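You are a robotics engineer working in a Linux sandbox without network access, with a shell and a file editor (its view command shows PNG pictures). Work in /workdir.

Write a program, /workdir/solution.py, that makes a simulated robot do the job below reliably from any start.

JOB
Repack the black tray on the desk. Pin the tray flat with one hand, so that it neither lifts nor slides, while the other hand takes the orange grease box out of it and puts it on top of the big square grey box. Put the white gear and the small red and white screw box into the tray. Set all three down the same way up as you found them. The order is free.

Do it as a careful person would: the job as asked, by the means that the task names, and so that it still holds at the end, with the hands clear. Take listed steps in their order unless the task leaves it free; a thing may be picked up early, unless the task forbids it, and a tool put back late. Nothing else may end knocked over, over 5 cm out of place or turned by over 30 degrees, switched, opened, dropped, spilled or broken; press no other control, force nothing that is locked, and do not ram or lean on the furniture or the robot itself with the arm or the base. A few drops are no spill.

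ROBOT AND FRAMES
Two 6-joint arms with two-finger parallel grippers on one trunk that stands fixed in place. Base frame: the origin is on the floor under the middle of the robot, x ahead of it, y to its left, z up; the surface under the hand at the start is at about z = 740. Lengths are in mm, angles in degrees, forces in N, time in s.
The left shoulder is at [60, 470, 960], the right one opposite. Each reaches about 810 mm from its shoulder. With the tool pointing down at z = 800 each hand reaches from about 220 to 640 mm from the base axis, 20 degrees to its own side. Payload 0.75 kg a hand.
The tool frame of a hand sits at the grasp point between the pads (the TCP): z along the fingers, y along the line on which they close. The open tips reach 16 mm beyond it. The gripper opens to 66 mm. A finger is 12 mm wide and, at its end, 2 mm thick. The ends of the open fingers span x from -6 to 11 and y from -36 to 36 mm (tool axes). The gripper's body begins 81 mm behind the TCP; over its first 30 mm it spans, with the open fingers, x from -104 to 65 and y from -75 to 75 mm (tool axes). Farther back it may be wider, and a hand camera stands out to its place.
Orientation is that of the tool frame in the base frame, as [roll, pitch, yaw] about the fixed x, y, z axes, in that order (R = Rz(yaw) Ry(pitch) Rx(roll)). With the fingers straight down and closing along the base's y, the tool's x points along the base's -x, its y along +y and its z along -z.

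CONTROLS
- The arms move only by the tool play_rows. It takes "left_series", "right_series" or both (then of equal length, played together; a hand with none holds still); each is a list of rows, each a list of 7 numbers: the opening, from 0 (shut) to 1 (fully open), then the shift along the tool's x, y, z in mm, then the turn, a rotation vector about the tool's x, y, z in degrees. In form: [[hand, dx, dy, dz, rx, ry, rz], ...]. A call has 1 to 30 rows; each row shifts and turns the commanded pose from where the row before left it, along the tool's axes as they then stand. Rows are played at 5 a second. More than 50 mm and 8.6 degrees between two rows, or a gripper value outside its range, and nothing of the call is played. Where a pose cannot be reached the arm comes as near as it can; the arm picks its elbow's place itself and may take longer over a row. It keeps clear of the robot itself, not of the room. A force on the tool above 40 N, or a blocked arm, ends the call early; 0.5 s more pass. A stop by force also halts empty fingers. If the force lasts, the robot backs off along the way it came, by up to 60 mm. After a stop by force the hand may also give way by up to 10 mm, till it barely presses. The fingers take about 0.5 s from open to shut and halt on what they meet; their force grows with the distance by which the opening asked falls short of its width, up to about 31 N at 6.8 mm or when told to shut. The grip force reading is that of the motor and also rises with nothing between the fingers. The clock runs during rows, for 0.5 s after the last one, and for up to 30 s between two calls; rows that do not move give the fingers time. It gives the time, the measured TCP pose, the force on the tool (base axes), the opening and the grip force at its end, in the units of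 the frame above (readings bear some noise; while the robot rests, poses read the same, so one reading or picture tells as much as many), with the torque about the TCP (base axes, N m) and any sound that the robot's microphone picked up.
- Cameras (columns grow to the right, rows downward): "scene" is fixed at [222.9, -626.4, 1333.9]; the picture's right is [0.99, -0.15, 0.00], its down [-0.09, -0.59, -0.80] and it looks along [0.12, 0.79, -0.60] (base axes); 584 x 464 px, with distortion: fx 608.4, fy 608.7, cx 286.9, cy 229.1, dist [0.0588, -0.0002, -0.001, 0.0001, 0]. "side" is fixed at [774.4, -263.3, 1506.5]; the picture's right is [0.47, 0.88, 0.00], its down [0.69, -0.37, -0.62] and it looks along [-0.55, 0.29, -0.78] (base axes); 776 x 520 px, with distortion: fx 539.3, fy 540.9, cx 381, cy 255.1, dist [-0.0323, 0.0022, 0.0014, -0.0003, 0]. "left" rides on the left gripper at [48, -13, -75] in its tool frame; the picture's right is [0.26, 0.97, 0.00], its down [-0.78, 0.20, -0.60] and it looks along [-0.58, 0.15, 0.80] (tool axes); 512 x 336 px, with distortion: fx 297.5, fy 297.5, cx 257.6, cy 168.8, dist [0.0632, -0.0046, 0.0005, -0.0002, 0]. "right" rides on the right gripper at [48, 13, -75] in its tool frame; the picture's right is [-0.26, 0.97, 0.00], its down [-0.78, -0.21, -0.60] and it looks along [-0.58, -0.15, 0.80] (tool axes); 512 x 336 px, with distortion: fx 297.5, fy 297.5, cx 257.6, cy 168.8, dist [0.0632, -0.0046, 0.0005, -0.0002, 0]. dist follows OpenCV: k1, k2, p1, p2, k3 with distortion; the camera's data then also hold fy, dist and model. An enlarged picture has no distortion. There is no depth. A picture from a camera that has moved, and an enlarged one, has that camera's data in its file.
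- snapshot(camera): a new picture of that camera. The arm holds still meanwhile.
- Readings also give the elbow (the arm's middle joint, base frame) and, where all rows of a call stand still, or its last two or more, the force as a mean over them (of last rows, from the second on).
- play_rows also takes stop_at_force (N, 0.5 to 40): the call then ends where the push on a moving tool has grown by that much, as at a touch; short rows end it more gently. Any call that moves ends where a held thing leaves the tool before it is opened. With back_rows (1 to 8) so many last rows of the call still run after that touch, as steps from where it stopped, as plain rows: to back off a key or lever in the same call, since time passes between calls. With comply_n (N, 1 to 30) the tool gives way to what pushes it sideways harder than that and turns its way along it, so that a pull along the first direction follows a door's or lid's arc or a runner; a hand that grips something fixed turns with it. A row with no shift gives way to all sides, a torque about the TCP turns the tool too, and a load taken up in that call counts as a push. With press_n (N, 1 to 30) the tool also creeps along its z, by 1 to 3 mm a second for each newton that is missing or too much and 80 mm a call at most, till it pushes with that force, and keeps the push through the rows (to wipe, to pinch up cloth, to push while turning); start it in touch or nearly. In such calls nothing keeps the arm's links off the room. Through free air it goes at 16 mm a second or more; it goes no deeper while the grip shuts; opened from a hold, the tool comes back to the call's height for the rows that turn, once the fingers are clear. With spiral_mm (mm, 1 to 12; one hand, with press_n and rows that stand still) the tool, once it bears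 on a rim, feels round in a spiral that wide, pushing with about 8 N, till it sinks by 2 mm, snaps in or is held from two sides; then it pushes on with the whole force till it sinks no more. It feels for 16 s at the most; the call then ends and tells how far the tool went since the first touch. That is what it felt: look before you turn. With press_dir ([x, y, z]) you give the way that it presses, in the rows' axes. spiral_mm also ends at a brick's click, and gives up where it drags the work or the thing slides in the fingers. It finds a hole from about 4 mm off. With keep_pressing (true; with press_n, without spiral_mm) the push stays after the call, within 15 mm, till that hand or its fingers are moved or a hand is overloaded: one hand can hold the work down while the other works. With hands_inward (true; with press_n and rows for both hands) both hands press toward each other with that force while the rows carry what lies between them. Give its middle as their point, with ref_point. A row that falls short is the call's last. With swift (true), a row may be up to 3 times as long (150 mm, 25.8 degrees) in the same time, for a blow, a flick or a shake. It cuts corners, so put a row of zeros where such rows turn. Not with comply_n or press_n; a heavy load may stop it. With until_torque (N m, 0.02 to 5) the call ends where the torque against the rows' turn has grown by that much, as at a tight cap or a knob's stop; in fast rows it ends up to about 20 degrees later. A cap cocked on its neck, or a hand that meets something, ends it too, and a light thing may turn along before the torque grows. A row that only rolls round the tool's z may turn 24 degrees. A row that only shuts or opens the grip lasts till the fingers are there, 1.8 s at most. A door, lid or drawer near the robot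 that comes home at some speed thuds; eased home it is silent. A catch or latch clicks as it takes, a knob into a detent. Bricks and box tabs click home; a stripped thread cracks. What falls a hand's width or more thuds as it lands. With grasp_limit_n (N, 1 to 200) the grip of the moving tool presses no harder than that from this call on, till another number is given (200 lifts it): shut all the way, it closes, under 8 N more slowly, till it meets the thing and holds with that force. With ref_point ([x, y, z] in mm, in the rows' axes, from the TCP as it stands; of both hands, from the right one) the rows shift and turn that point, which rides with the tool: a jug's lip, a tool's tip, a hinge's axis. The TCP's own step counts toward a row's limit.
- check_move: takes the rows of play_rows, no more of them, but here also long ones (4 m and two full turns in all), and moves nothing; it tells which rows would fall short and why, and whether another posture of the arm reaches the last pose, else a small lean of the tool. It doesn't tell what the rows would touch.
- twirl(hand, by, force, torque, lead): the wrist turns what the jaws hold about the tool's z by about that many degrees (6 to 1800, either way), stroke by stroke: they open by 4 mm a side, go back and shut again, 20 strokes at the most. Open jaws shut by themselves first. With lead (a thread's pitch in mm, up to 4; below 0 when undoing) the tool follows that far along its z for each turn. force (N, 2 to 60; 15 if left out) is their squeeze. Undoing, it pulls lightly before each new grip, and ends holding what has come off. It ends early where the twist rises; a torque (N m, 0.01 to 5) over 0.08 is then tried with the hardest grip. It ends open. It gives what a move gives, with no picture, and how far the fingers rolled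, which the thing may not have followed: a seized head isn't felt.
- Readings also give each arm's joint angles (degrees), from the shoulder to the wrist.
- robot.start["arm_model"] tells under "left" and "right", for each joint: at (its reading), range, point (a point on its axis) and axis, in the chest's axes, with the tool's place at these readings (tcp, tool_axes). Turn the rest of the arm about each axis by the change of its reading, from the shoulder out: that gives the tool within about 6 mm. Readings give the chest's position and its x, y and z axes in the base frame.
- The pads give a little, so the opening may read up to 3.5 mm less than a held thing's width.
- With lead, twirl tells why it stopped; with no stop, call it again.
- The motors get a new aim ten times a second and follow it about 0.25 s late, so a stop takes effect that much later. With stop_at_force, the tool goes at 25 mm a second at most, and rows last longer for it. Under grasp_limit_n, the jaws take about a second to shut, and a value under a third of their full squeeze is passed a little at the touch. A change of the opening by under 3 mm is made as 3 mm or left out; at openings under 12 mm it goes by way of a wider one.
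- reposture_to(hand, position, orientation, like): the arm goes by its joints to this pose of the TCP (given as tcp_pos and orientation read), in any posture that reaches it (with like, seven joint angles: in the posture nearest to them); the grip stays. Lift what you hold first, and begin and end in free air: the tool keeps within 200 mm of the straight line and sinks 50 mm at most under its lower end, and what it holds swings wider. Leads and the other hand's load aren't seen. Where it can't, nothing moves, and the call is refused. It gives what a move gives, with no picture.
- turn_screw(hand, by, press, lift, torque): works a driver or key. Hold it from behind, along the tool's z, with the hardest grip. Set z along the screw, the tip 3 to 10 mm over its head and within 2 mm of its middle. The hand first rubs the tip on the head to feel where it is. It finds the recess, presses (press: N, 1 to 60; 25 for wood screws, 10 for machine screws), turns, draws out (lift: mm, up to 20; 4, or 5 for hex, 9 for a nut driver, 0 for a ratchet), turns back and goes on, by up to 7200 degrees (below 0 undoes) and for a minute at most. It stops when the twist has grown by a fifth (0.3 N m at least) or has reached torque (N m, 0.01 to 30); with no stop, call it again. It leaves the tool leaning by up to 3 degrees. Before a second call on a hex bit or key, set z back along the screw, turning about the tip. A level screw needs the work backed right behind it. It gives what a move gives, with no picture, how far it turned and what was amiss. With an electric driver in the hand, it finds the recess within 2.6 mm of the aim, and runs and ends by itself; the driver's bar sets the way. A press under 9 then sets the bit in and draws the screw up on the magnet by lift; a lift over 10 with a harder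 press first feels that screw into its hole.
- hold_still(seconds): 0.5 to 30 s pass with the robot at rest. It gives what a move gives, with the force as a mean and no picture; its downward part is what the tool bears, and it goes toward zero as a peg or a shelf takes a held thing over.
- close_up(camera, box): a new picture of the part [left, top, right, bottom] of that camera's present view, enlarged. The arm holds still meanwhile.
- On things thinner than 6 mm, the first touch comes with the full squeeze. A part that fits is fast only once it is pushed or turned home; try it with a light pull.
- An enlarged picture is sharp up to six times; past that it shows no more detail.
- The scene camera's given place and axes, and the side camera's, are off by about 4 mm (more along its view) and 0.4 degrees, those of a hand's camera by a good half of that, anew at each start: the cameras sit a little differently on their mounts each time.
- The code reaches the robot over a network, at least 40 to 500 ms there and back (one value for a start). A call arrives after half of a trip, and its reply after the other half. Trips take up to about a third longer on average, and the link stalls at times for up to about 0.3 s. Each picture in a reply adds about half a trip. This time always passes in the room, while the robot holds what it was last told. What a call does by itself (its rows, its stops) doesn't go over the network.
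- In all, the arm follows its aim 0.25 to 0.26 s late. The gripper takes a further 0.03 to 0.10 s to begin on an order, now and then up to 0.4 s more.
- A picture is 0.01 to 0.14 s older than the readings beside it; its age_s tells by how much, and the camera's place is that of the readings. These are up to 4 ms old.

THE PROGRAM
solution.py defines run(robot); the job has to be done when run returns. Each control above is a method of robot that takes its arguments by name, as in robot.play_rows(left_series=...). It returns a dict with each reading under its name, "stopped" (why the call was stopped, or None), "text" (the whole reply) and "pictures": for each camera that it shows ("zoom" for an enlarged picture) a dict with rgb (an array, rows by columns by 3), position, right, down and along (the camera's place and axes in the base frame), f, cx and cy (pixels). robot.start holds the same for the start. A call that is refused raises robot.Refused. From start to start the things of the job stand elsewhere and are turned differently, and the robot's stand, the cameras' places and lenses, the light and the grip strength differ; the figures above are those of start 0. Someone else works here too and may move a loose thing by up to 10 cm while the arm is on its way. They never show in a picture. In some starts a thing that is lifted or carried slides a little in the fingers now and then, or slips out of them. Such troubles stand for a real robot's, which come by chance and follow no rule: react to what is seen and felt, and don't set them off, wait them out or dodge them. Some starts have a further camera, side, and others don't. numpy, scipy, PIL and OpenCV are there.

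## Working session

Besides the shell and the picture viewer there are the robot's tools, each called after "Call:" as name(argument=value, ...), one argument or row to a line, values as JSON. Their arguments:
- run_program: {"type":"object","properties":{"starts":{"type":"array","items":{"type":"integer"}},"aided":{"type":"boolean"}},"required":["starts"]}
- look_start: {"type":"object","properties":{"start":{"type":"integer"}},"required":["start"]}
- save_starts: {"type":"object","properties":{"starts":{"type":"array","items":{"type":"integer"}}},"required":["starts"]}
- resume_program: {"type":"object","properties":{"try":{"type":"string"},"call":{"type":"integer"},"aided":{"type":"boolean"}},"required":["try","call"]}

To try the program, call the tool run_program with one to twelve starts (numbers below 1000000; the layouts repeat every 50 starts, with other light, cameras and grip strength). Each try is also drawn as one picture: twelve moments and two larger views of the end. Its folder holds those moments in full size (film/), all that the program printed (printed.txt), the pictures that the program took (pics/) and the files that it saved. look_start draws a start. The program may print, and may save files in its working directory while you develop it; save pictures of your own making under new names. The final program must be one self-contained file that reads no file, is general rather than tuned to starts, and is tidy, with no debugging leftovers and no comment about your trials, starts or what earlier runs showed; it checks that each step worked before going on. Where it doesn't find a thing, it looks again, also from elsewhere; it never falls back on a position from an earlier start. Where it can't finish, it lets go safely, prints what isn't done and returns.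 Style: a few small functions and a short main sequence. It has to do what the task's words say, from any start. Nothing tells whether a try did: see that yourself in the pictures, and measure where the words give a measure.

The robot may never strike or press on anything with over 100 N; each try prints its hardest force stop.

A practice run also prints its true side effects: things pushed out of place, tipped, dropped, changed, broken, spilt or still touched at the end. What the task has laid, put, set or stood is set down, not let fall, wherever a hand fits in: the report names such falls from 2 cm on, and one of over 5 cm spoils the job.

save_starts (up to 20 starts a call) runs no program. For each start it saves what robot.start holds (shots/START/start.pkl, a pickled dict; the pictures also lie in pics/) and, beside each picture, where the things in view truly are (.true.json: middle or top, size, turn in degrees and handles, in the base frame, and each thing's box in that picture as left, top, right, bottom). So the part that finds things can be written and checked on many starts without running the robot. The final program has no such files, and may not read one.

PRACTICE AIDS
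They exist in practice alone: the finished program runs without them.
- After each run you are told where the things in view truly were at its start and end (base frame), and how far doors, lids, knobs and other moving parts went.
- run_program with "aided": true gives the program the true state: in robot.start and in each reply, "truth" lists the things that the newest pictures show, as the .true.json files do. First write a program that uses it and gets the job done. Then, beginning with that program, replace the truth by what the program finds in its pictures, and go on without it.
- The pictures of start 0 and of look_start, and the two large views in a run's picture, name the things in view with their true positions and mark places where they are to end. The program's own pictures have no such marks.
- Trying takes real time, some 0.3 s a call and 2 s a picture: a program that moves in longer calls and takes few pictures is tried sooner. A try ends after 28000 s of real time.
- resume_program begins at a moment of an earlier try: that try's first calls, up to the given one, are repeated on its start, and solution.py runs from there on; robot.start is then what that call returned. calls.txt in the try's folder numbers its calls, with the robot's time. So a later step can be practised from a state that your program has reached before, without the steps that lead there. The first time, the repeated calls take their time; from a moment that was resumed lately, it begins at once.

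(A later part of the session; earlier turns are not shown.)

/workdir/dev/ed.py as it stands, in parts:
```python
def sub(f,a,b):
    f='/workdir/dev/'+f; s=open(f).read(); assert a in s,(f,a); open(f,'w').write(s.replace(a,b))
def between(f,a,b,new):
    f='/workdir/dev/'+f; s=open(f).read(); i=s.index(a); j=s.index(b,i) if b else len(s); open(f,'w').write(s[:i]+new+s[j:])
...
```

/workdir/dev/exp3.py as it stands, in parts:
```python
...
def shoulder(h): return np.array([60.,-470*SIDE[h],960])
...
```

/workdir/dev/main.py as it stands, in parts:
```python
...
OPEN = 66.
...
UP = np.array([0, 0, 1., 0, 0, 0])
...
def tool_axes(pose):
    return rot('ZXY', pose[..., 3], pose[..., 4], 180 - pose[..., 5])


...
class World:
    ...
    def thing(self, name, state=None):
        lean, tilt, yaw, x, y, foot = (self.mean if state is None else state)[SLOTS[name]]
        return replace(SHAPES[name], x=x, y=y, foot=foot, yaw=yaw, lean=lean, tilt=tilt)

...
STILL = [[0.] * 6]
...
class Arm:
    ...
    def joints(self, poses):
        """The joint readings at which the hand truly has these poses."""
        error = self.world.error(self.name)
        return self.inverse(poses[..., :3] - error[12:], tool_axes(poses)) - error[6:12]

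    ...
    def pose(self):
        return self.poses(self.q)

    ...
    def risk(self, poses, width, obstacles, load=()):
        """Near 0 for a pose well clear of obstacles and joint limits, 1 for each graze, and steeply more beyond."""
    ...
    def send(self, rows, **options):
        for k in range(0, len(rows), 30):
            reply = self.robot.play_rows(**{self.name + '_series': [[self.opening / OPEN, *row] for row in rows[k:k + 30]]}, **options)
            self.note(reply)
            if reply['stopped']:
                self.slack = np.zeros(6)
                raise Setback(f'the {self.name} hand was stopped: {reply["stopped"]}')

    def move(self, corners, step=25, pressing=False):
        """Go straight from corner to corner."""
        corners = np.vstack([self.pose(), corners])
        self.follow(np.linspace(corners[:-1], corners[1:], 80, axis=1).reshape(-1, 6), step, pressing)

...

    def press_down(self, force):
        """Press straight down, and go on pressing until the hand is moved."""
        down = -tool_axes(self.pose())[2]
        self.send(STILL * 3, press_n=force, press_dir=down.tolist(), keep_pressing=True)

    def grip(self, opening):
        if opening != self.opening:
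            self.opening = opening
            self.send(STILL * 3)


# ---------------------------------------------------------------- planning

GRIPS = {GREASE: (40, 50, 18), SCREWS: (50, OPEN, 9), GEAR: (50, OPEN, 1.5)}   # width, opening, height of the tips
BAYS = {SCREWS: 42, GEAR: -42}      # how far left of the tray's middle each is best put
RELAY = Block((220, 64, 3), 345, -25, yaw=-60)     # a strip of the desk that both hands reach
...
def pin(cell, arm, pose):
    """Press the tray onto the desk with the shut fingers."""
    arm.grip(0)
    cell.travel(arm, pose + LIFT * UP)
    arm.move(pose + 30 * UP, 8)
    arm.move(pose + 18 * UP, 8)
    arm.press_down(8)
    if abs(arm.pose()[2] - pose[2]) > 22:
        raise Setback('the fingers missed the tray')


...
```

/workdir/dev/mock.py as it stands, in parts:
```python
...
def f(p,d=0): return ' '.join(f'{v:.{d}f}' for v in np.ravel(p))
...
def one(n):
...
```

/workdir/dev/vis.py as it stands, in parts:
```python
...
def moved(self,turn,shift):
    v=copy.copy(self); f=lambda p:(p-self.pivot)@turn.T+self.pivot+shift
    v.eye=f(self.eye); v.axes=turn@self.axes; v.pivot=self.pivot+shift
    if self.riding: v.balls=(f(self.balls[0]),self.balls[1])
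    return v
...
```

```bash
cd /workdir/dev; cat p/b_vis.py
```

```text
# ---------------------------------------------------------------- seeing

# The upper faces as patches (half width, from, to, colour), and the mix of colours that shows each best.
FACES = {GREY: [(58, -58, 58, (212, 200, 180)), (58, 26, 58, (142, 146, 150)), (47, 32, 49, (190, 190, 190)),
                (49, -15, 15, (100, 95, 88)), (44, -46, -28, (180, 170, 153))],
         GREASE: [(20, -50, 50, (232, 155, 80)), (20, 22, 50, (243, 130, 52)), (17, -6, 6, (125, 90, 55)),
                  (15, -38, -25, (205, 140, 78))],
         SCREWS: [(35, -25, 25, (245, 240, 230)), (35, 11, 25, (210, 100, 95)), (20, -8, 8, (125, 122, 118)),
                  (25, -19, -12, (210, 205, 197))],
         GEAR: [(26, -26, 26, (225, 218, 205))]}
MIXES = {GREY: (0, .5, .5), GREASE: (1, 0, -.5), SCREWS: (0, 1, 0), GEAR: (0, .5, .5), TRAY: (1, 0, -.5)}
PACKED = np.array([-62, 10, 0])     # the tray's middle, seen from a grease box that is packed along an end wall
SYMMETRY = {GREY: 90, GREASE: 180, SCREWS: 180, GEAR: 30, TRAY: 180}
HANDS = 'left', 'right'

# What is unknown, and by how much: a camera's turn and shift on its mount; for a hand also the errors of
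# its joint readings and the shift of its shoulder; and a thing's turn and place.
FIXED_CAMERA = [.4, .4, .4, 3.5, 3.5, 6]
HAND_CAMERA = [.25, .25, .25, 2.5, 2.5, 3.5] + [.6, .5, .6, 4, 1.8, 1] + [4, 4, 4]
DOUBTS = {'scene': FIXED_CAMERA, 'side': FIXED_CAMERA, **dict.fromkeys(HANDS, HAND_CAMERA), **dict.fromkeys(SHAPES, [1] * 6)}
SLOTS = {name: np.arange(end - len(DOUBTS[name]), end) for name, end in zip(DOUBTS, np.cumsum([*map(len, DOUBTS.values())]))}


class World:
    """One Gaussian over all that is unknown."""

    def __init__(self):
        root = np.diag(np.concatenate([*DOUBTS.values()]))
        for hand in HANDS:      # the readings of waist and forearm err in ways that nearly cancel at the fingertips
            root[SLOTS[hand][6], SLOTS[hand][9]] = -1.1
        self.mean, self.cov, self.known = np.zeros(len(root)), root @ root.T, set()

    def error(self, camera, state=None):
        return (self.mean if state is None else state)[SLOTS[camera]]

    def thing(self, name, state=None):
        lean, tilt, yaw, x, y, foot = (self.mean if state is None else state)[SLOTS[name]]
        return replace(SHAPES[name], x=x, y=y, foot=foot, yaw=yaw, lean=lean, tilt=tilt)

    def things(self, but=None):
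        return [self.thing(name) for name in SHAPES if name in self.known and name != but]

    def put(self, thing, doubt, wobble=.05):
        """Forget what was known of a thing, and believe it to be here."""
        slot = SLOTS[thing.name]
        self.mean[slot] = thing.lean, thing.tilt, thing.yaw, thing.x, thing.y, thing.foot
        self.cov[slot], self.cov[:, slot] = 0, 0
        self.cov[slot, slot] = np.array([wobble, wobble, doubt, doubt, doubt, 1 + wobble])**2
        self.known.add(thing.name)

    def drift(self, hand, amount):
        """The errors of an arm's readings change a little as it moves, and more under a load."""
        slot = SLOTS[hand][6:]
        self.cov[slot, slot] += (amount * np.array([.3, .3, .3, 1, 1, 1, 3, 3, 3]))**2


class View:
    """A picture, with the parts of the robot that may stand in its way."""

    def __init__(self, world, camera, picture, arms):
        self.world, self.camera, self.picture = world, camera, picture
        self.arm = next((copy(arm) for arm in arms if arm.name == camera), None)
        gain = np.clip(225 / np.percentile(picture['rgb'][..., 0], 98), 1, 1.4)
        self.image = cv2.GaussianBlur((picture['rgb'] * gain).astype(np.float32), (0, 0), .7)
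        self.mount = picture['position'], np.array([picture[key] for key in ('right', 'down', 'along')]).T
        if self.arm:
            tcp, axes, _ = self.arm.forward(self.arm.q)
            self.mount = (self.mount[0] - tcp) @ axes, axes.T @ self.mount[1]
        hiding = [arm.shape() for arm in arms]
        self.hiding = Balls(self.local(np.vstack([b.centres for b in hiding])), np.hstack([b.radii for b in hiding]) + 1.5)

    def frame(self, state=None):
        """The camera's true place and axes."""
        error, (eye, axes) = self.world.error(self.camera, state), self.mount
        if self.arm:
            tcp, tool, _ = self.arm.truly(self.arm.q, state)
            eye, axes = tcp + tool @ eye, tool @ axes
        return eye + axes @ error[3:6], axes @ Rotation.from_rotvec(error[:3], degrees=True).as_matrix()

    def local(self, points, state=None):
        eye, axes = self.frame(state)
        return (points - eye) @ axes

    def pixels(self, points, state=None):
        p, lens = self.local(points, state), self.picture
        u = p[..., :2] / np.maximum(p[..., 2:], 1)
        r = np.minimum((u * u).sum(-1, keepdims=True), 3)
        return u * (1 + lens['dist'][0] * r + lens['dist'][1] * r * r) * [lens['f'], lens['fy']] + [lens['cx'], lens['cy']]

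    def colours(self, pixels):
        flat = pixels.reshape(len(pixels), -1, 2).astype(np.float32)
        return cv2.remap(self.image, flat, None, cv2.INTER_LINEAR, borderMode=cv2.BORDER_REPLICATE).reshape(*pixels.shape[:-1], 3)

    def shows(self, points, blocks=(), state=None):
        """Which points are in the picture and hidden neither by the robot nor by the blocks."""
        u, rays = self.pixels(points, state), self.local(points, state)
        seen = ((u > 3) & (u < np.array(self.image.shape[1::-1]) - 4)).all(-1)
        far = np.linalg.norm(rays, axis=-1, keepdims=True)
        centres, radii = self.hiding.centres, self.hiding.radii
        ahead = rays / far @ centres.T
        seen &= ~(((centres**2).sum(1) - ahead**2 < radii**2) & (ahead > radii) & (ahead < far)).any(-1)
        back = (self.frame(state)[0] - points) / far
        for block in blocks:
            seen &= block.distance(points + np.multiply.outer(np.arange(3, 90, 3), back)).min(0) > -.2
        return seen


def smear(image, kernel):
    return cv2.filter2D(image.astype(np.float32), -1, kernel.astype(np.float32), borderType=cv2.BORDER_CONSTANT)


def slopes(image):
    """The gradient of a picture, as complex numbers."""
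    down, right = np.gradient(cv2.GaussianBlur(image, (0, 0), .8), axis=(0, 1))
    return down + 1j * right


def overlap(field, pattern):
    return smear(field.real, pattern.real) + smear(field.imag, pattern.imag)


def paint(name, points):
    """How a thing and its surroundings look from above, at points in its own axes."""
    rgb = np.zeros(points.shape)
    for half, low, high, colour in FACES[name]:
        rgb[(np.abs(points[..., 0]) <= half) & (points[..., 1] >= low) & (points[..., 1] <= high)] = colour
    rgb[SHAPES[name].margin(points) > -2.5 * (name == GEAR)] = 80, 70, 60
    return rgb


def match_face(view, thing, ground, patch, yaws):
    """For each yaw, a map of how well the print on a thing's upper face fits."""
    def outlines(rgb):
        return slopes(np.sqrt(np.abs(rgb @ MIXES[thing.name])))
    rgb, seen = view.colours(view.pixels(ground)), view.shows(ground)
    directions = seen * outlines(rgb) / np.hypot(np.abs(outlines(rgb)), .25)
    core = np.linalg.norm(patch, axis=-1) < min(thing.size[:2]) / 2.2
    mean = np.abs(smear(rgb * seen[..., None], core) / (smear(seen, core)[..., None] + 1e-3))
    cast = np.log((mean + 25) / (paint(thing.name, patch)[core].mean(0) + 25))
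    likeness = np.exp(-cast.var(-1) / .25**2 - (cast.mean(-1) / .8)**2)
    for yaw in yaws:
        pattern = outlines(paint(thing.name, patch @ rot('Z', yaw)))
        yield likeness * overlap(directions, pattern / np.abs(pattern).sum())


def match_walls(view, tray, ground, patch, yaws):
    """For each yaw, a map of how well the upper and lower edges of the tray's walls fit round a dark floor."""
    others = view.world.things(but=TRAY)
    lines, bright = 0, 1
    for layer in ground, ground - [0, 0, tray.top - tray.seat]:
        rgb, seen = view.colours(view.pixels(layer)), view.shows(layer, others)
        slope = slopes(np.log(rgb + 10))
        lines += seen * (slope**2).mean(-1) / ((np.abs(slope)**2).mean(-1) + .04**2)
        bright = np.minimum(bright, seen * np.maximum(rgb @ MIXES[TRAY] / 25 - 2, 0))
    for yaw in yaws:
        margin = tray.margin(patch @ rot('Z', yaw))
        band, floor = np.exp(-(margin / 3 + 1)**2), margin < -6
        score = overlap(lines, band * (slopes(margin) / 3)**2 / band.sum() / 2) - smear(bright, floor / floor.sum())
        for box in others:      # of two near fits, take the one that has the grease box packed along a wall
            if box.name == GREASE and abs(wrap(box.yaw - yaw, 180)) < 5:
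                score += .2 * np.exp(-((ground - box.place(PACKED))[..., :2]**2).sum(-1) / 6**2)
        yield score


def search(view, thing, reach):
    """Match a thing against the picture as if seen from above; yields the best places."""
    def square(half):
        return grid(*[np.arange(-half, half + 1) * 3] * 2, 0).reshape(2 * half + 1, -1, 3)
    rim = int(np.hypot(*thing.size[:2]) / 6) + 3
    ground = square(int(reach / 3) + rim) + [thing.x, thing.y, thing.top]
    yaws = {GEAR: [0], TRAY: np.arange(0, 180, 3)}.get(thing.name, np.arange(0, 360, 7.5))
    scores = np.array(list((match_walls if thing.wall else match_face)(view, thing, ground, square(rim), yaws)))
    scores, ground = scores[:, rim:-rim, rim:-rim], ground[rim:-rim, rim:-rim]
    for _ in range(1 if thing.wall else 3):
        k, i, j = np.unravel_index(scores.argmax(), scores.shape)
        search.score = scores[k, i, j]; search.all = getattr(search, 'all', []) + [(scores[k, i, j], ground[i, j, 0], ground[i, j, 1], yaws[k])]
        if scores[k, i, j] > (.5 if thing.wall else .35):
            yield replace(thing, x=ground[i, j, 0], y=ground[i, j, 1], yaw=yaws[k])
        scores[:, np.linalg.norm(ground - ground[i, j], axis=-1) < 20] = 0


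def edges(thing, eye):
    """Short pieces of a thing's upper and lower outline that can be seen from a point, clockwise in its own axes."""
    if thing.name == GEAR:
        angles = -(np.arange(0, 390, 30)[:, None] + [-10, -3.5, 3.5, 10]).ravel()[:49]
        teeth = np.resize([20.5, 26, 26, 20.5], (49, 1)) * rot('Z', angles)[..., 0] + [0, 0, thing.size[2]]
        return np.stack([teeth[:-1], teeth[1:]], 1)
    halves = [(thing.size[k % 2] / 2, thing.size[1 - k % 2] / 2 - thing.corner) for k in range(4)]
    lines = [np.linspace([a, b, 0], [a, -b, 0], int(b / 5) + 1) @ rot('Z', -90 * k) for k, (a, b) in enumerate(halves)]
    pieces = np.vstack([np.stack([line[:-1], line[1:]], 1) for line in lines])
    facing = np.cross(pieces[:, 1] - pieces[:, 0], thing.local(eye) - pieces[:, 0])[:, 2] > 0
    if not thing.wall:
        return np.vstack([pieces + [0, 0, thing.size[2]], pieces[facing]])
    inner = pieces * (1 - 2 * thing.wall / np.array(thing.size))
    return np.vstack([(pieces + inner) / 2 + [0, 0, thing.size[2]], pieces[facing] + [0, 0, 1], inner[~facing] + [0, 0, thing.wall]])


def fit(view, world, guess):
    """Pull a thing's outline onto the picture's edges. Gives the share that fits and the new mean and covariance."""
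    name = guess.name
    free = np.r_[SLOTS[view.camera], SLOTS[name]]
    prior, state = np.linalg.inv(world.cov), world.mean.copy()
    state[SLOTS[name][3:5]] = guess.x, guess.y
    state[SLOTS[name][2]] += wrap(guess.yaw - state[SLOTS[name][2]], SYMMETRY[name])
    pieces = edges(world.thing(name, state), view.frame()[0])

    def middles(state):
        return view.pixels(world.thing(name, state).place(pieces.mean(1)), state)
    for span in np.array([9, 6, 4, 2.5, 2]) * (.6 if guess.corner else 1):
        thing = world.thing(name, state)
        points = thing.place(pieces)
        seen = view.shows(points.mean(1), world.things(but=name), state)
        start, end = np.moveaxis(view.pixels(points, state), 1, 0)
        normals = (end - start)[:, ::-1] * [1, -1] / (np.linalg.norm(end - start, axis=1, keepdims=True) + 1e-9)
        scale = view.picture['f'] / np.linalg.norm(view.local(points.mean((0, 1)), state))
        offsets = np.linspace(-1.5, 1.5, 41) * max(span * scale, 2)
        across = normals[:, None, None]
        strips = np.linspace(start, end, 9, axis=1)[:, 1:-1, None] + offsets[:, None] * across
        step = np.sqrt(view.colours(strips + .8 * across)) - np.sqrt(view.colours(strips - .8 * across))
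        strength = np.linalg.norm(step.mean(1), axis=-1) * (3 if name == TRAY else 1)
        peaks = (strength >= np.roll(strength, 1, 1)) & (strength >= np.roll(strength, -1, 1))
        best = (peaks * np.sqrt(strength) * np.exp(-(1.2 * offsets / offsets[-1])**2)).argmax(1)
        trust = seen * np.clip(strength[np.arange(len(best)), best] / 1.2, 0, 1)**2
        goals, noise = (start + end) / 2 + offsets[best, None] * normals, max(span * scale / 3, .7)
        now, J = middles(state), np.zeros((len(pieces), len(state)))
        for k in free:
            J[:, k] = ((middles(state + .02 * (np.arange(len(state)) == k)) - now) * normals).sum(1) / .02
        for _ in range(4):
            miss = ((goals - middles(state)) * normals).sum(1)
            weights = trust / (noise**2 + miss**2) / (10 if name == TRAY else 3)
            cov = np.linalg.inv(J.T * weights @ J + prior)
            state = state + cov @ (J.T * weights @ miss - prior @ (state - world.mean))
    hits = trust * (np.abs(miss) < max(scale * (1 + guess.wall / 4), 1))
    fit.dbg = (start, end, seen, hits)
    return hits.sum() / max(seen.sum(), len(pieces) * (.6 if name == TRAY else .3)), state, cov


def mismatch(view, world, name, state):
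    """How much the colours on a thing's upper face differ from its print, whichever way round it is."""
    thing, shape = world.thing(name, state), SHAPES[name]
    points = grid(*(np.arange(-side / 2, side / 2, 1.5) for side in shape.size[:2]), 0).reshape(-1, int(np.ceil(shape.size[1] / 1.5)), 3)
    face = thing.place(points + [0, 0, shape.size[2]])
    seen = view.shows(face, world.things(but=name) + [thing], state) & (shape.margin(points) < -2 - shape.corner / 5)
    if seen.mean() < .15:
        return 1.

    def tones(rgb):
        blurred = cv2.GaussianBlur(np.dstack([rgb, seen]) * seen[..., None].astype(float), (0, 0), 2)[seen]
        return np.log(25 + blurred[:, :3] / blurred[:, 3:])
    actual = tones(view.colours(view.pixels(face, state)))
    differences = [actual - tones(paint(name, points @ rot('Z', yaw))) for yaw in range(0, 360, max(SYMMETRY[name], 90))]
    return min(np.hypot(d.std(), d.mean() / 5) for d in differences)


def suppositions(view, guess):
    """Beliefs to start a fit from: the thing stands where it did, it was moved, the hand's error has changed."""
    for moved, changed in ((False, False), (True, False), (False, True)):
        if moved or guess.name in view.world.known:
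            belief = deepcopy(view.world)
            if moved:
                belief.put(guess, 40)
            if changed and view.camera in HANDS:
                belief.drift(view.camera, 1)
            yield belief


def recognise(view, thing, reach):
    """Look for a thing within reach of where it is thought to be, and take in what the picture tells."""
    world, name, best = view.world, thing.name, (.6, None)
    for guess in search(view, thing, reach) if reach else [thing]:
        for rank, belief in enumerate(suppositions(view, guess)):
            turns = (0, 10, 20) if name == GEAR else (0,)
            share, mean, cov = max((fit(view, belief, replace(guess, yaw=guess.yaw + turn)) for turn in turns), key=lambda f: f[0])
            surprise = (mean - belief.mean) @ np.linalg.solve(belief.cov, mean - belief.mean)
            wrong = 0 if name == TRAY else mismatch(view, belief, name, mean)
            recognise.dbg.append((getattr(search, 'score', 0) if reach else 0, rank, share, surprise, wrong))
            if share - wrong - .05 * rank > best[0] and surprise < 30:
                best = share - wrong - .05 * rank, (mean, cov, belief.known); recognise.fit = fit.dbg
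            if best[0] > .76:
                break
        if best[0] > .7:
            break
    if best[1]:
        world.mean, world.cov, world.known = best[1]
    return bool(best[1])


def align(view, but=()):
    """Learn a camera's errors from the known things that it shows."""
    for thing in view.world.things():
        if thing.name not in but and view.shows(thing.place(thing.corners())).mean() > .6:
            recognise(view, view.world.thing(thing.name), 45)
```

```bash
cd /workdir/dev; cat exp5.py; cat hooks.py; cat mock.py; cat smoke.py; cat build.sh; cat ed.py
```

```text
def _run(robot):
    cell = Cell(robot); missing = survey(cell, [GREY, SCREWS, GREASE, GEAR, TRAY], map(cell.view, cell.fixed))
    draw_back(cell); find(cell, *missing); arm = cell.right
    inspect(cell, cell.right, GREASE)
    grease, grey, tray = (cell.world.thing(name) for name in (GREASE, GREY, TRAY))
    option = plan_pinned(cell.left, cell.right, grease, grey, tray, cell.obstacles(GREASE))
    def T():
        robot.snapshot(camera='right'); t = DEV['truth'][TN[TRAY]]; return np.r_[t['centre'][:2], t['yaw']]
    T0 = T(); arm.grip(0)
    for force, lean_back in [(8, 0), (8, 1), (3, 0), (3, 1)]:
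        t0 = T(); pose = option.pin + np.r_[(t0 - T0)[:2], 0, 0, 0, 0]
        cell.travel(arm, pose + LIFT * UP); arm.move(pose + 25 * UP, 8); arm.move(pose + 12 * UP, 6); out = [T() - t0]
        def tip(q):
            p, A, _ = arm.forward(q); return p + 8 * A[:, 2]
        J = np.array([tip(arm.q + .01 * e) - tip(arm.q) for e in np.eye(6)]).T / np.radians(.01) / 1000
        C = J / np.array([43, 265, 227, 78, 37, 10.4]) @ J.T; d = -C[:, 2] / C[2, 2]; d = d * [lean_back, lean_back, 1]; d /= np.linalg.norm(d)
        p0 = arm.pose(); arm.send(STILL * 3, press_n=force, press_dir=(d @ tool_axes(arm.pose())).tolist(), keep_pressing=True); out.append(T() - t0); p1 = arm.pose(); f1 = DEV['reply']['right_ft_force']
        for s in (5, 25):
            r = robot.hold_still(seconds=s); arm.note(r); out.append(T() - t0)
        p2 = arm.pose(); arm.rise(45); out.append(T() - t0)
        L('EXP', force, F(d, 2), 'tray', *map(F, out), 'hand', F(p1 - pose, 1), F(p2 - p1, 1), F(f1), F(r['right_ft_force']), r.get('right_still pressing with'))


# ---- dev hooks
import pickle, traceback
np.set_printoptions(suppress=True, linewidth=200, precision=1)
TN = {TRAY: 'tool tray', GREASE: 'grease box', GREY: 'hotend box', SCREWS: 'screw box', GEAR: 'printed gear'}
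DEV = {'truth': {}, 'n': 0, 'views': [], 't': 0, 'calls': 0}
def F(v, d=0): return '[' + ' '.join(f'{a:.{d}f}' for a in np.ravel(v)) + ']'
LOGF = open('log.txt', 'w')
_print = print
def L(*a): _print(f"{DEV['calls']:3d} {DEV['t']:5.0f}", *a, file=LOGF, flush=True)
class Spy:
    def __init__(s, robot): s._r = robot; s._see(robot.start)
    def _see(s, r):
        DEV['t'] = r.get('time_s', DEV['t']); DEV['reply'] = {**DEV.get('reply', {}), **r}; DEV['last'] = r
        for t in r.get('truth') or []:
            if 'centre' in t: DEV['truth'][t['name']] = t
    def __getattr__(s, k):
        f = getattr(s._r, k)
        if k in ('play_rows', 'snapshot', 'hold_still', 'check_move', 'close_up'):
            def g(**a):
                r = f(**a); DEV['calls'] += 1; s._see(r)
                if r.get('stopped'): L('STOPPED', r['stopped'], {k: v for k, v in r.items() if 'force' in k})
                odd = [l for l in r.get('text', '').splitlines() if any(w in l.lower() for w in ('short', 'sound', 'thud', 'near', 'itself', 'longer'))]
                if odd: L('TEXT', ' | '.join(odd)[:300])
                if 'press_n' in a: L('press', {k: v for k, v in r.items() if 'right' in k and ('press' in k or 'mean' in k)})
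                return r
            return g
        return f
_recognise = recognise
def recognise(view, thing, reach):
    recognise.dbg = []; fit.dbg = None; before = deepcopy(view.world)
    ok = _recognise(view, thing, reach); w = view.world; t = DEV['truth'].get(TN[thing.name]); e = ''
    if ok:
        n = w.thing(thing.name)
        e = 'at ' + F([n.x, n.y, n.foot, n.yaw]) + (F([n.lean, n.tilt]) if abs(n.lean) + abs(n.tilt) > .5 else '') + (' j ' + F(w.mean[SLOTS[view.camera]][6:], 1) if view.arm else '')
        if t: e += ' err ' + F([n.x - t['centre'][0], n.y - t['centre'][1], n.foot - t['foot_top_z'][0], wrap(n.yaw - t['yaw'], SYMMETRY[thing.name])], 1)
    if t and t['foot_top_z'][1] - t['foot_top_z'][0] > thing.size[2] + 1.5 + 8 * (thing.name == GEAR): e += f" TILTED {t['foot_top_z']}"
    DEV['n'] += 1
    L(f"see#{DEV['n']}", view.camera, thing.name, reach, 'OK' if ok else 'NO', ' '.join('(%.2f %d %.2f %.0f %.2f)' % d for d in recognise.dbg), e)
    im = view.picture['rgb'][:, :, ::-1].copy()
    if fit.dbg:
        for a, b, s_, h_ in zip(*(recognise.fit if ok else fit.dbg)):
            if s_: cv2.line(im, tuple((a * 16).astype(int)), tuple((b * 16).astype(int)), (0, 255, 0) if h_ > .4 else (0, 0, 255), 1, cv2.LINE_AA, 4)
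    cv2.putText(im, f"{DEV['n']} {view.camera} {thing.name} {ok}", (5, 20), 0, .6, (255, 255, 0), 2)
    cv2.imwrite(f"see{DEV['n']:02d}.jpg", im)
    DEV['views'].append(dict(camera=view.camera, picture={k: v for k, v in view.picture.items()}, world=(before.mean, before.cov, before.known),
                             thing=dict(thing.__dict__), reach=reach, ok=ok, truth=dict(DEV['truth']), q={a.name: a.q for a in DEV['cell'].arms}, width={a.name: a.width for a in DEV['cell'].arms}))
    return ok
_move = Arm.follow
def move(s, poses, step, pressing=False):
    goal = poses[-1]
    _move(s, poses, step, pressing); r = DEV['reply']
    L('  move', s.name[0], F(goal), 'off', F(s.pose() - goal, 1), 'F', F(r[s.name + '_ft_force']), 'w %.1f' % s.width, 'P' * pressing)
Arm.follow = move
def traced(cls, name, show):
    f = getattr(cls, name) if cls else globals()[name]
    def g(*a, **k):
        r = f(*a, **k); L(name, show(r, *a)); return r
    setattr(cls, name, g) if cls else globals().__setitem__(name, g)
traced(Arm, 'grip', lambda r, s, o: f"{s.name[0]} {o} -> {s.width} force {DEV['reply'][s.name + '_grip_force']}")
traced(Arm, 'press_down', lambda r, s, o: f"{F(s.pose(), 1)} F {F(DEV['reply'][s.name + '_ft_force'])}")
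traced(None, 'plan_pinned', lambda r, *a: f"{r.risk:.1f} pin {F(r.pin)} grasp {F(r.grasp)} land {F(r.landing)}" if r.arm else 'NONE')
traced(None, 'transfer', lambda r, c, o, t, *a: f"{t.name} risk {o.risk:.1f} done")
def tray_truth(tag):
    r = DEV['last']; DEV['cell'].robot.snapshot(camera='right'); t = DEV['truth'][TN[TRAY]]
    L('TRAY', tag, t['centre'], t['yaw'], t['foot_top_z'], r.get('right_still pressing with'), F(DEV['cell'].right.pose(), 1), F(DEV['reply']['right_ft_force']), 'pic', DEV['calls']); DEV['views'].append(dict(tag=tag, picture=dict(DEV['last']['pictures']['right']), world=deepcopy((DEV['cell'].world.mean, DEV['cell'].world.cov, DEV['cell'].world.known)), truth=dict(DEV['truth']), q={a.name: a.q for a in DEV['cell'].arms}, width={a.name: a.width for a in DEV['cell'].arms}))
def after(name, tag, cls=None):
    f = getattr(cls, name) if cls else globals()[name]
    def g(*a, **k):
        r = f(*a, **k)
        if 'truth' in DEV['reply'] and DEV['cell'].right.width < 5 and DEV['cell'].right.pose()[2] < 880: tray_truth(tag)
        return r
    setattr(cls, name, g) if cls else globals().__setitem__(name, g)
after('pin', 'pinned'); after('take', 'taken'); after('set_down', 'set')
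_pd = Arm.press_down
def pd(s, f):
    if 'truth' in DEV['reply']: tray_truth('hover')
    _pd(s, f)
Arm.press_down = pd
def print(*a): L('PRINT', *a); _print(*a)
_Cell = Cell.__init__
def init(s, robot): _Cell(s, robot); DEV['cell'] = s
Cell.__init__ = init
_run = run
def run(robot):
    try: _run(Spy(robot))
    except Exception:
        L(traceback.format_exc()); _print(traceback.format_exc()[-200:])
    pickle.dump(DEV['views'], open('views.pkl', 'wb'))
"""Kinematic stand-in for the robot: dead bands, crude contacts, truth instead of pictures."""
import sys,time,traceback,os
exec(open('/workdir/dev/main.py').read())
import lib
from multiprocessing import Pool
cv2.setNumThreads(1)
TN={TRAY:'tool tray',GREASE:'grease box',GREY:'hotend box',SCREWS:'screw box',GEAR:'printed gear'}
def f(p,d=0): return ' '.join(f'{v:.{d}f}' for v in np.ravel(p))
class Fake:
    class Refused(Exception): pass
    def __init__(s,n,shift=None):
        s.start=lib.load(n); tr=lib.truth(n); s.t=0; s.calls=0; s.pics=0; s.log=[]; s.w=World(); s.worst={}
        s.T={m:replace(SHAPES[m],x=tr[k]['centre'][0],y=tr[k]['centre'][1],yaw=tr[k]['yaw'],name=m) for m,k in TN.items()}
        o=lib.off(n); s.room=furniture(Block((1,1,1),525+o[0],113+o[1]))
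        s.A={h:Arm(s,s.w,h) for h in('left','right')}; s.cmd={h:a.forward(a.q)[:2] for h,a in s.A.items()}; s.held={}; s.floor={}
    def reply(s):
        r={'stopped':None,'text':'','time_s':s.t}
        for h,a in s.A.items():
            p,R,_=a.forward(a.q); r[h+'_tcp_pos']=p; r[h+'_orientation']=Rotation.from_matrix(R).as_euler('xyz',degrees=True); r[h+'_gripper_width']=a.width; r[h+'_grip_force']=0; r[h+'_ft_force']=[0,0,0]
        return r
    def support(s,t):
        z=740
        for o in s.T.values():
            if o is not t and o.outside(np.array([t.x,t.y,0]))<0: z=max(z,o.seat) if o.foot<t.foot+10 and o.name!=t.name else z
        return max(z,743)
    def play_rows(s,left_series=None,right_series=None,press_n=None,**k):
        h='left' if left_series else 'right'; a=s.A[h]; rows=np.array(left_series or right_series); s.calls+=1; s.t+=len(rows)/5+.7
        assert len(rows)<=30 and np.linalg.norm(rows[:,1:4],axis=1).max()<=50 and np.linalg.norm(rows[:,4:],axis=1).max()<=8.6 and 0<=rows[0,0]<=1
        for r in rows:
            p,R=s.cmd[h]; p=p+R@r[1:4]; R=R@Rotation.from_rotvec(r[4:],degrees=True).as_matrix()
            if press_n: p=p-[0,0,min(max(a.pose()[2]-784,0),6)]
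            s.cmd[h]=p,R; qc=a.inverse(p,R); a.q=np.clip(a.q,qc-DEAD_BAND,qc+DEAD_BAND); w=r[0]*66; P=a.pose()
            if h in s.held:
                n,t0,P0=s.held[h]; d=P[3]-P0[3]; c=P[:3]+rot('Z',d)@(t0.place(np.zeros(3))-P0[:3]); t=s.T[n]=replace(t0,x=c[0],y=c[1],foot=c[2],yaw=t0.yaw+d)
                z=s.support(t)
                if t.foot<z: P[2]+=z-t.foot; a.q=a.joints(P); t=s.T[n]=replace(t,foot=z)
                if w>a.width: s.log.append(f'{h[0]}:{n[:5]} fall {t.foot-z:.0f}'); s.T[n]=replace(t,foot=z); del s.held[h]
            if h not in s.held:
                tip=P[:3]+10*tool_axes(P)[:,2]; near=[n for n in GRIPS if s.T[n].distance(tip)<0 and w<GRIPS[n][0]]
                a.width=w
                if near: s.held[h]=(near[0],replace(s.T[near[0]]),P); a.width=GRIPS[near[0]][0]-2
            B=a.shape(); o=s.A['left' if h=='right' else 'right'].shape()
            for name,ob in [('arm',o)]+[(f'room{i}',b) for i,b in enumerate(s.room) if i>0]:
                g=ob.distance(B.centres)-B.radii; s.worst[name]=min(s.worst.get(name,(99,)),(g.min(),f'{h[0]}#{g.argmin()}@{f(P)}'))
        return s.reply()
    def snapshot(s,camera):
        s.pics+=1; pic=dict(s.start['pictures'][camera])
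        if camera in s.A:
            a=s.A[camera]; p,R,_=a.forward(a.q); p0=np.array(s.start[camera+'_tcp_pos']); M=R@Rotation.from_euler('xyz',s.start[camera+'_orientation'],degrees=True).as_matrix().T
            pic['position']=p+M@(pic['position']-p0)
            for k in('right','down','along'): pic[k]=M@pic[k]
        return {'pictures':{camera:pic},'truth':s.reply().get('truth')}
def recognise(view,thing,reach):
    t=FAKE.T[thing.name]; top=t.place(t.corners()[1::2])
    seen=view.shows(top,[o for o in FAKE.T.values() if o is not t]).mean()
    ok=np.hypot(t.x-thing.x,t.y-thing.y)<max(reach*1.4,10) and seen>(.6 if reach>60 else .4) and (abs(t.foot-thing.foot)<10 or reach>0)
    if view.camera in('scene','side') and FAKE.calls==0: ok=True
    if ok: view.world.put(replace(t,yaw=thing.yaw+wrap(t.yaw-thing.yaw,SYMMETRY[t.name])),1)
    elif reach and not any(a.held for a in CELL.arms): FAKE.log.append(f'NO {view.camera} {thing.name} {seen:.2f}')
    return ok
_transfer=transfer
def transfer(cell,option,*a,**k):
    FAKE.log.append(f'| {option.arm.name[0]} {option.risk:.1f} [{f(option.grasp[3:])}]>{option.landing[3]:.0f}'+(f' pin[{f(option.pin[:2]-[FAKE.T[TRAY].x,FAKE.T[TRAY].y])} {f(option.pin[3:])}]' if getattr(option,'pin',None) is not None else ''))
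    return _transfer(cell,option,*a,**k)
def print(*a):
    FAKE.log.append('!'+' '.join(map(str,a))); FAKE.n=getattr(FAKE,'n',0)+1
    if FAKE.n>2: raise KeyError
_ci=Cell.__init__
def ci(s,r):
    global CELL; CELL=s; _ci(s,r)
Cell.__init__=ci
def one(n):
    global FAKE
    FAKE=Fake(n); t0=time.time()
    try: run(FAKE)
    except Setback as e: FAKE.log.append('!!! '+str(e))
    except KeyError: pass
    except Exception: FAKE.log.append(traceback.format_exc())
    T=FAKE.T; ok=all(T[TARGETS[m]].outside(T[m].place(T[m].corners()*.8)).max()<0 for m in TARGETS)
    return f"{n:2d} {'ok ' if ok else 'BAD'} "+' '.join(l for l in FAKE.log if not l.endswith('fall 0'))+f" | {FAKE.t:.0f}s {FAKE.calls}c {FAKE.pics}p cpu{time.time()-t0:.0f} "+' '.join(f'{k}:{v[0]:.0f}({v[1]})' for k,v in FAKE.worst.items() if v[0]<3)
if __name__=='__main__':
    for m in Pool(2).imap(one,[int(a) for a in sys.argv[1:]] or range(50)): sys.stdout.write(m+'\n')
"""Run the hooked build against the mock robot with truth-based recognition, to catch slips in the hooks."""
import os,sys,re
os.makedirs('/tmp/smoke',exist_ok=True); sys.path.insert(0,'/workdir/dev'); os.chdir('/tmp/smoke')
src=open('/workdir/dev/mock.py').read().split("if __name__")[0]; exec(src)
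FAKE=Fake(2); del print
_r=Fake.reply
def reply(s):
    r=_r(s); r['truth']=[dict(name=TN[m],centre=[t.x,t.y,t.foot+10],yaw=t.yaw,foot_top_z=[t.foot,t.top]) for m,t in s.T.items()]; return r
Fake.reply=reply
exec(open('/workdir/dev/hooks.py').read()); run(FAKE)
s=open('log.txt').read(); sys.stdout.write('smoke: '+(s[s.index('Traceback'):][-900:] if 'Traceback' in s else f'ok {len(s.splitlines())} lines')+'\n')
cd /workdir/dev; cat p/a_geo.py p/b_vis.py p/c_arm.py p/d_plan.py p/e_job.py > main.py
if [ "$1" = clean ]; then cp main.py ../solution.py; else cat main.py hooks.py > ../solution.py; fi
python -m py_compile ../solution.py && wc -l main.py; rm -rf ../__pycache__
def sub(f,a,b):
    f='/workdir/dev/'+f; s=open(f).read(); assert a in s,(f,a); open(f,'w').write(s.replace(a,b))
def between(f,a,b,new):
    f='/workdir/dev/'+f; s=open(f).read(); i=s.index(a); j=s.index(b,i) if b else len(s); open(f,'w').write(s[:i]+new+s[j:])
A,B,C,D,J='p/a_geo.py','p/b_vis.py','p/c_arm.py','p/d_plan.py','p/e_job.py'
```

```bash
cd /workdir; ls runs | tail -20; cat runs/017_start2/log.txt | cut -c1-220 | tail -60; cat dev/replay.py dev/sheet.py
```

```text
007_start17
008_start2
009_start2
010_start2
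011_start2
012_start32
012_start4
012_start7
013_start32
013_start7
014_start7
015_start2
015_start32
015_start7
016_start2
016_start3
016_start7
017_start2
017_start32
017_start7
  1     0 see#1 scene grey box 330 OK (0.50 0 0.94 0 0.09) at [318 212 740 12] err [-4.5 1.1 -0.0 -0.4]
  1     0 see#2 scene screw box 330 OK (0.87 0 1.00 0 0.11) at [271 -54 743 246] err [-5.4 2.7 0.0 -0.1]
  1     0 see#3 scene grease box 330 OK (0.88 0 1.00 0 0.09) at [472 58 744 270] err [-8.1 3.4 0.1 0.0]
  1     0 see#4 scene gear 330 OK (0.91 0 0.85 0 0.10) at [356 -78 743 4] err [-7.9 5.8 0.1 4.0]
  1     0 see#5 scene tray 330 NO  
  2     0 see#6 side tray 330 OK (0.69 0 0.71 0 0.00) at [480 118 740 91] err [-10.1 0.9 0.0 1.5]
  3    12   move l [240 300 1020 -50 0 0] off [-2.2 -0.7 2.4 -0.1 -0.1 0.6] F [9 -10 4] w 66.1 
  4    15   move r [240 -290 1020 50 0 0] off [-0.3 1.1 0.7 -0.2 0.3 1.0] F [9 11 3] w 66.1 
  4    15 grip r 66.0 -> 66.1 force 0.0
  5    19   move r [413 -13 869 60 0 20] off [-3.9 -4.3 -11.3 0.1 0.0 -1.9] F [-13 -17 1] w 66.1 
  6    19 see#7 right grease box 130 OK (0.86 0 1.00 1 0.07) at [475 59 744 270] j [-0.5 -0.1 -0.0 2.7 0.2 0.2 -1.4 0.3 0.8] err [-5.1 4.3 -0.0 0.3]
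  6    19 see#8 right tray 45 OK (0.69 0 0.96 1 0.00) at [483 121 740 91] j [-0.5 -0.1 -0.0 2.9 0.1 -0.1 -1.9 -0.7 0.6] err [-7.3 3.8 -0.1 1.1]
  6    19 plan_pinned 3.8 pin [400 31 784 1 23 46] grasp [472 59 779 0 -0 7] land [316 215 814 -33 0 7]
  8    28 grip r 0 -> 0.0 force 23.5
 10    31   move r [400 31 829 1 23 46] off [-0.0 -2.3 -0.4 0.2 -0.3 -0.1] F [1 3 5] w 0.0 
 11    33   move r [400 31 809 1 23 46] off [0.8 0.0 0.1 0.0 -0.2 0.2] F [-7 -15 6] w 0.0 
 12    34   move r [400 31 796 1 23 46] off [-0.2 1.4 2.0 -0.0 0.4 0.0] F [-5 -8 6] w 0.0 
 14    36 press {'right_mean force': [-5.84, -12.28, 7.83], 'right_still pressing with': 8}
 20    69   move r [404 39 834 2 24 47] off [-3.7 -7.6 -19.7 -0.9 -1.9 -1.7] F [6 14 -11] w 0.0 
 21    71   move r [404 39 834 2 24 47] off [1.4 0.5 1.5 -0.2 0.1 0.1] F [1 2 -8] w 0.0 
 22    71 EXP 8 [-0.00 -0.00 -1.00] tray [0 0 0] [0 0 0] [-1 1 -1] [1 3 -1] [-2 -2 -1] hand [0.5 2.4 7.4 0.3 0.5 0.3] [4.0 5.5 -2.6 0.6 1.2 1.2] [-7 -14 10] [-3 -4 13] 8
 24    72   move r [398 29 829 1 23 46] off [0.2 0.1 1.0 -0.1 -0.1 0.4] F [9 17 -10] w 0.0 
 25    74   move r [398 29 809 1 23 46] off [0.6 -0.1 1.2 0.2 0.3 -0.1] F [-2 -3 6] w 0.0 
 26    75   move r [398 29 796 1 23 46] off [-1.1 -0.2 -0.5 0.1 -0.2 0.0] F [-7 -16 7] w 0.0 
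 28    77 press {'right_mean force': [-1.71, -4.72, 5.36], 'right_still pressing with': 8}
 34   110   move r [396 30 836 2 24 48] off [-5.1 -6.7 -20.9 -0.8 -1.7 -2.2] F [6 14 -10] w 0.0 
 35   112   move r [396 30 836 2 24 48] off [0.9 -0.9 1.0 -0.6 0.1 -0.1] F [-0 -3 -8] w 0.0 
 36   112 EXP 8 [-0.25 -0.29 -0.92] tray [0 0 0] [0 0 0] [0 0 0] [0 0 0] [-1 0 1] hand [-0.5 0.7 7.3 -0.1 0.6 0.5] [-1.2 0.1 -0.5 0.8 0.8 1.5] [1 -0 4] [1 1 12] 8
 38   114   move r [397 29 829 1 23 46] off [1.8 0.7 1.7 0.3 0.3 0.2] F [-8 -17 4] w 0.0 
 39   115   move r [397 29 809 1 23 46] off [-0.3 0.7 0.7 -0.1 0.3 0.1] F [-6 -11 6] w 0.0 
 40   116   move r [397 29 796 1 23 46] off [0.6 -0.9 0.7 -0.1 -0.2 0.0] F [-6 -13 6] w 0.0 
 42   118 press {'right_mean force': [-6.68, -13.36, 7.3], 'right_still pressing with': 3}
 48   151   move r [402 31 834 1 23 47] off [-2.5 -6.3 -14.1 -0.7 -1.6 -0.9] F [6 10 -10] w 0.0 
 49   153   move r [402 31 834 1 23 47] off [0.1 2.2 0.9 0.0 0.4 -0.2] F [-1 -0 -8] w 0.0 
 50   153 EXP 3 [-0.00 -0.00 -1.00] tray [0 0 0] [0 0 0] [1 0 -1] [2 2 -1] [0 0 -1] hand [1.4 -0.5 7.5 0.3 0.0 0.2] [4.2 2.5 -2.6 0.3 0.6 0.6] [-5 -8 7] [-3 -5 9] 3
 52   154   move r [397 29 829 1 23 46] off [-2.2 -0.2 0.6 0.3 -0.2 0.2] F [7 15 -10] w 0.0 
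 53   156   move r [397 29 809 1 23 46] off [0.4 1.4 2.0 -0.0 0.3 0.0] F [-7 -14 6] w 0.0 
 54   158   move r [397 29 796 1 23 46] off [0.8 0.7 1.6 -0.0 0.5 0.2] F [-6 -10 6] w 0.0 
 56   159 press {'right_mean force': [-2.1, -2.35, 5.62], 'right_still pressing with': 3}
 62   192   move r [399 29 834 1 24 47] off [-4.4 -7.5 -15.3 -0.6 -1.7 -1.4] F [7 15 -10] w 0.0 
 63   194   move r [399 29 834 1 24 47] off [0.8 0.1 -0.6 -0.2 -0.2 0.2] F [-1 -3 -8] w 0.0 
 64   194 EXP 3 [-0.25 -0.28 -0.93] tray [0 0 0] [0 0 0] [-1 -1 0] [-1 -1 0] [-4 -6 0] hand [1.6 1.5 10.6 0.1 1.1 0.6] [0.5 -2.2 -6.0 0.2 0.4 0.7] [1 5 5] [-1 -1 9] 3
"""Helpers to rebuild views from runs."""
exec(open('/workdir/dev/main.py').read())
import pickle,glob,sys,time
cv2.setNumThreads(1); np.set_printoptions(suppress=True,precision=1,linewidth=200)
TN={TRAY:'tool tray',GREASE:'grease box',GREY:'hotend box',SCREWS:'screw box',GEAR:'printed gear'}
recognise.dbg=[]
def views_of(prefix): return pickle.load(open(glob.glob(f'/workdir/runs/{prefix}*')[0]+'/views.pkl','rb'))
def rebuild(d,camera=None):
    w=World()
    if len(d['world'][0])==len(w.mean): w.mean,w.cov,w.known=deepcopy(d['world'])
    class R: start={**{h+'_gripper_width':66 for h in HANDS},**{h+'_tcp_pos':[300,0,1000] for h in HANDS},**{h+'_orientation':[180,0,180] for h in HANDS}}
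    arms=[Arm(R,w,h) for h in HANDS]
    for a in arms: a.q,a.width=d['q'][a.name],d['width'][a.name]
    cam=d.get('camera',camera)
    return View(w,cam,d['picture'],arms),arms
def true(d,m):
    t=d['truth'][TN[m]]; return replace(SHAPES[m],x=t['centre'][0],y=t['centre'][1],yaw=t['yaw'],foot=t['foot_top_z'][0])
def err(w,d,m):
    a,b=w.thing(m),true(d,m); return np.array([a.x-b.x,a.y-b.y,wrap(a.yaw-b.yaw,SYMMETRY[m])])
def dbg(): s=' '.join('%d:%.2f/%.0f/%.2f'%x[1:] for x in recognise.dbg[:4]); recognise.dbg.clear(); return s
def overlay(v,f=None):
    im=v.picture['rgb'][:,:,::-1].copy()
    for a,b,s_,h_ in zip(*(f or fit.dbg)):
        if s_: cv2.line(im,tuple((a*16).astype(int)),tuple((b*16).astype(int)),(0,255,0) if h_>.4 else (0,0,255),1,cv2.LINE_AA,4)
    return cv2.resize(im,(512,336))
def sheet(ims,c=3):
    ims=ims+[ims[0]*0]*(-len(ims)%c); cv2.imwrite('/workdir/dev/v.png',np.vstack([np.hstack(ims[i:i+c]) for i in range(0,len(ims),c)]))
import sys,cv2,glob,numpy as np
d=glob.glob(f'/workdir/runs/{sys.argv[1]}*')[0]; fs=[f'{d}/see{int(n):02d}.jpg' for n in sys.argv[2:]] or sorted(glob.glob(d+'/see*.jpg'))
ims=[cv2.resize(cv2.imread(f),(512,336),interpolation=cv2.INTER_AREA) for f in fs]; c=3 if len(ims)>4 else 2; ims+=[ims[0]*0]*(-len(ims)%c)
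cv2.imwrite('/workdir/dev/v.png',np.vstack([np.hstack(ims[i:i+c]) for i in range(0,len(ims),c)]))
```

```bash
cd /workdir/dev; export OMP_NUM_THREADS=1 OPENBLAS_NUM_THREADS=1; rm -rf p_old3; cp -r p p_old3; cat > e1.py <<'EOF'
from ed import *
between(C,'    def press_down(self, force):','    def grip(self',
'''    def press_down(self, force):
        """Press down until the hand sinks no more, and go on pressing until it is moved.

        Under an upward load the arm gives way outward, so the push is aimed a little toward the shoulder.
        """
        inward = (self.shoulder - self.pose()[:3]) * [1, 1, 0]
        way = .35 * inward / np.linalg.norm(inward) - [0, 0, .94]
        for _ in range(3):
            before = self.pose()
            self.send(STILL * 8, press_n=force, press_dir=(way @ tool_axes(before)).tolist(), keep_pressing=True)
            if before[2] - self.pose()[2] < 1.5:
                break
        self.slack += self.joints(self.pose() + np.r_[2.5 * force * way, 0, 0, 0]) - self.q

''')
sub(J,'''    arm.move(pose + 30 * UP, 8)
    arm.move(pose + 18 * UP, 8)
    arm.press_down(8)
    if abs(arm.pose()[2] - pose[2]) > 22:''','''    arm.move(pose + 25 * UP, 8)
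    arm.move(pose + 10 * UP, 6)
    arm.press_down(8)
    if abs(arm.pose()[2] - pose[2]) > 14:''')
EOF
python e1.py; sh build.sh; cat > t13.py <<'EOF'
src=open('/workdir/dev/mock.py').read().split("if __name__")[0]; exec(src)
_v=vantage
def vantage(arm,thing,d,obs):
    p=_v(arm,thing,d,obs); sys.stdout.write(f'{arm.name} {thing.name} at {thing.x:.0f} {thing.y:.0f} -> {f(p)} risk {arm.risk(p[None],OPEN,obs)} q {f(arm.joints(p))}\n'); return p
for n in map(int,sys.argv[1:]): sys.stdout.write(one(n)+'\n')
EOF
python t13.py 13 39
```

```text
1043 main.py
left grey box at 373 87 -> 334 118 939 -60 -0 -10 risk [0.00119232] q 53 27 76 -1 87 -7
right grease box at 551 186 -> 532 155 902 80 -0 -10 risk [48.77] q 54 69 11 -5 109 -27
right grease box at 551 186 -> 532 155 902 80 -0 -10 risk [48.77] q 54 69 11 -5 109 -27
left grey box at 373 87 -> 334 118 939 -60 -0 -10 risk [0.00119232] q 53 27 76 -1 87 -7
right grease box at 551 186 -> 532 155 902 80 -0 -10 risk [48.77] q 54 69 11 -5 109 -27
right grease box at 551 186 -> 532 155 902 80 -0 -10 risk [48.77] q 54 69 11 -5 109 -27
left grey box at 373 87 -> 334 118 939 -60 -0 -10 risk [0.00119232] q 53 27 76 -1 87 -7
right grease box at 551 186 -> 532 155 902 80 -0 -10 risk [48.77] q 54 69 11 -5 109 -27
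right grease box at 551 186 -> 532 155 902 80 -0 -10 risk [48.77] q 54 69 11 -5 109 -27
13 BAD NO right grease box 0.11 NO right grease box 0.11 !the right hand cannot see the grease box NO right grease box 0.11 NO right grease box 0.11 !the right hand cannot see the grease box NO right grease box 0.11 NO right grease box 0.11 !the right hand cannot see the grease box | 49s 16c 16p cpu1 room3:2(l#39@328 233 991 -0 0 -0)
left grey box at 275 216 -> 236 247 939 -60 -0 -10 risk [0.00104452] q 53 -2 117 -1 75 -7
right grease box at 489 180 -> 405 75 905 60 0 20 risk [0.11201323] q 57 54 36 1 71 -3
right screw box at 359 -145 -> 328 -117 906 -20 -0 -10 risk [0.01737936] q 49 24 88 10 73 65
left screw box at 345 -25 -> 337 16 906 -100 -0 -10 risk [0.01318944] q 61 47 47 -6 94 -39
right gear at 251 -142 -> 243 -180 885 100 -0 -10 risk [0.00701567] q 61 11 111 -7 66 -35
left gear at 345 -25 -> 337 13 885 -100 -0 -10 risk [0.01636913] q 61 48 49 -6 91 -39
39 ok  | l 4.6 [-184 -15 -7]>-198 pin[-69 -73 26 0 50] | r 0.9 [35 0 -14]>-60 | l 1.3 [-60 0 14]>26 | r 1.5 [34 0 -21]>-30 | l 1.8 [60 0 -14]>116 | 236s 107c 27p cpu9 
```

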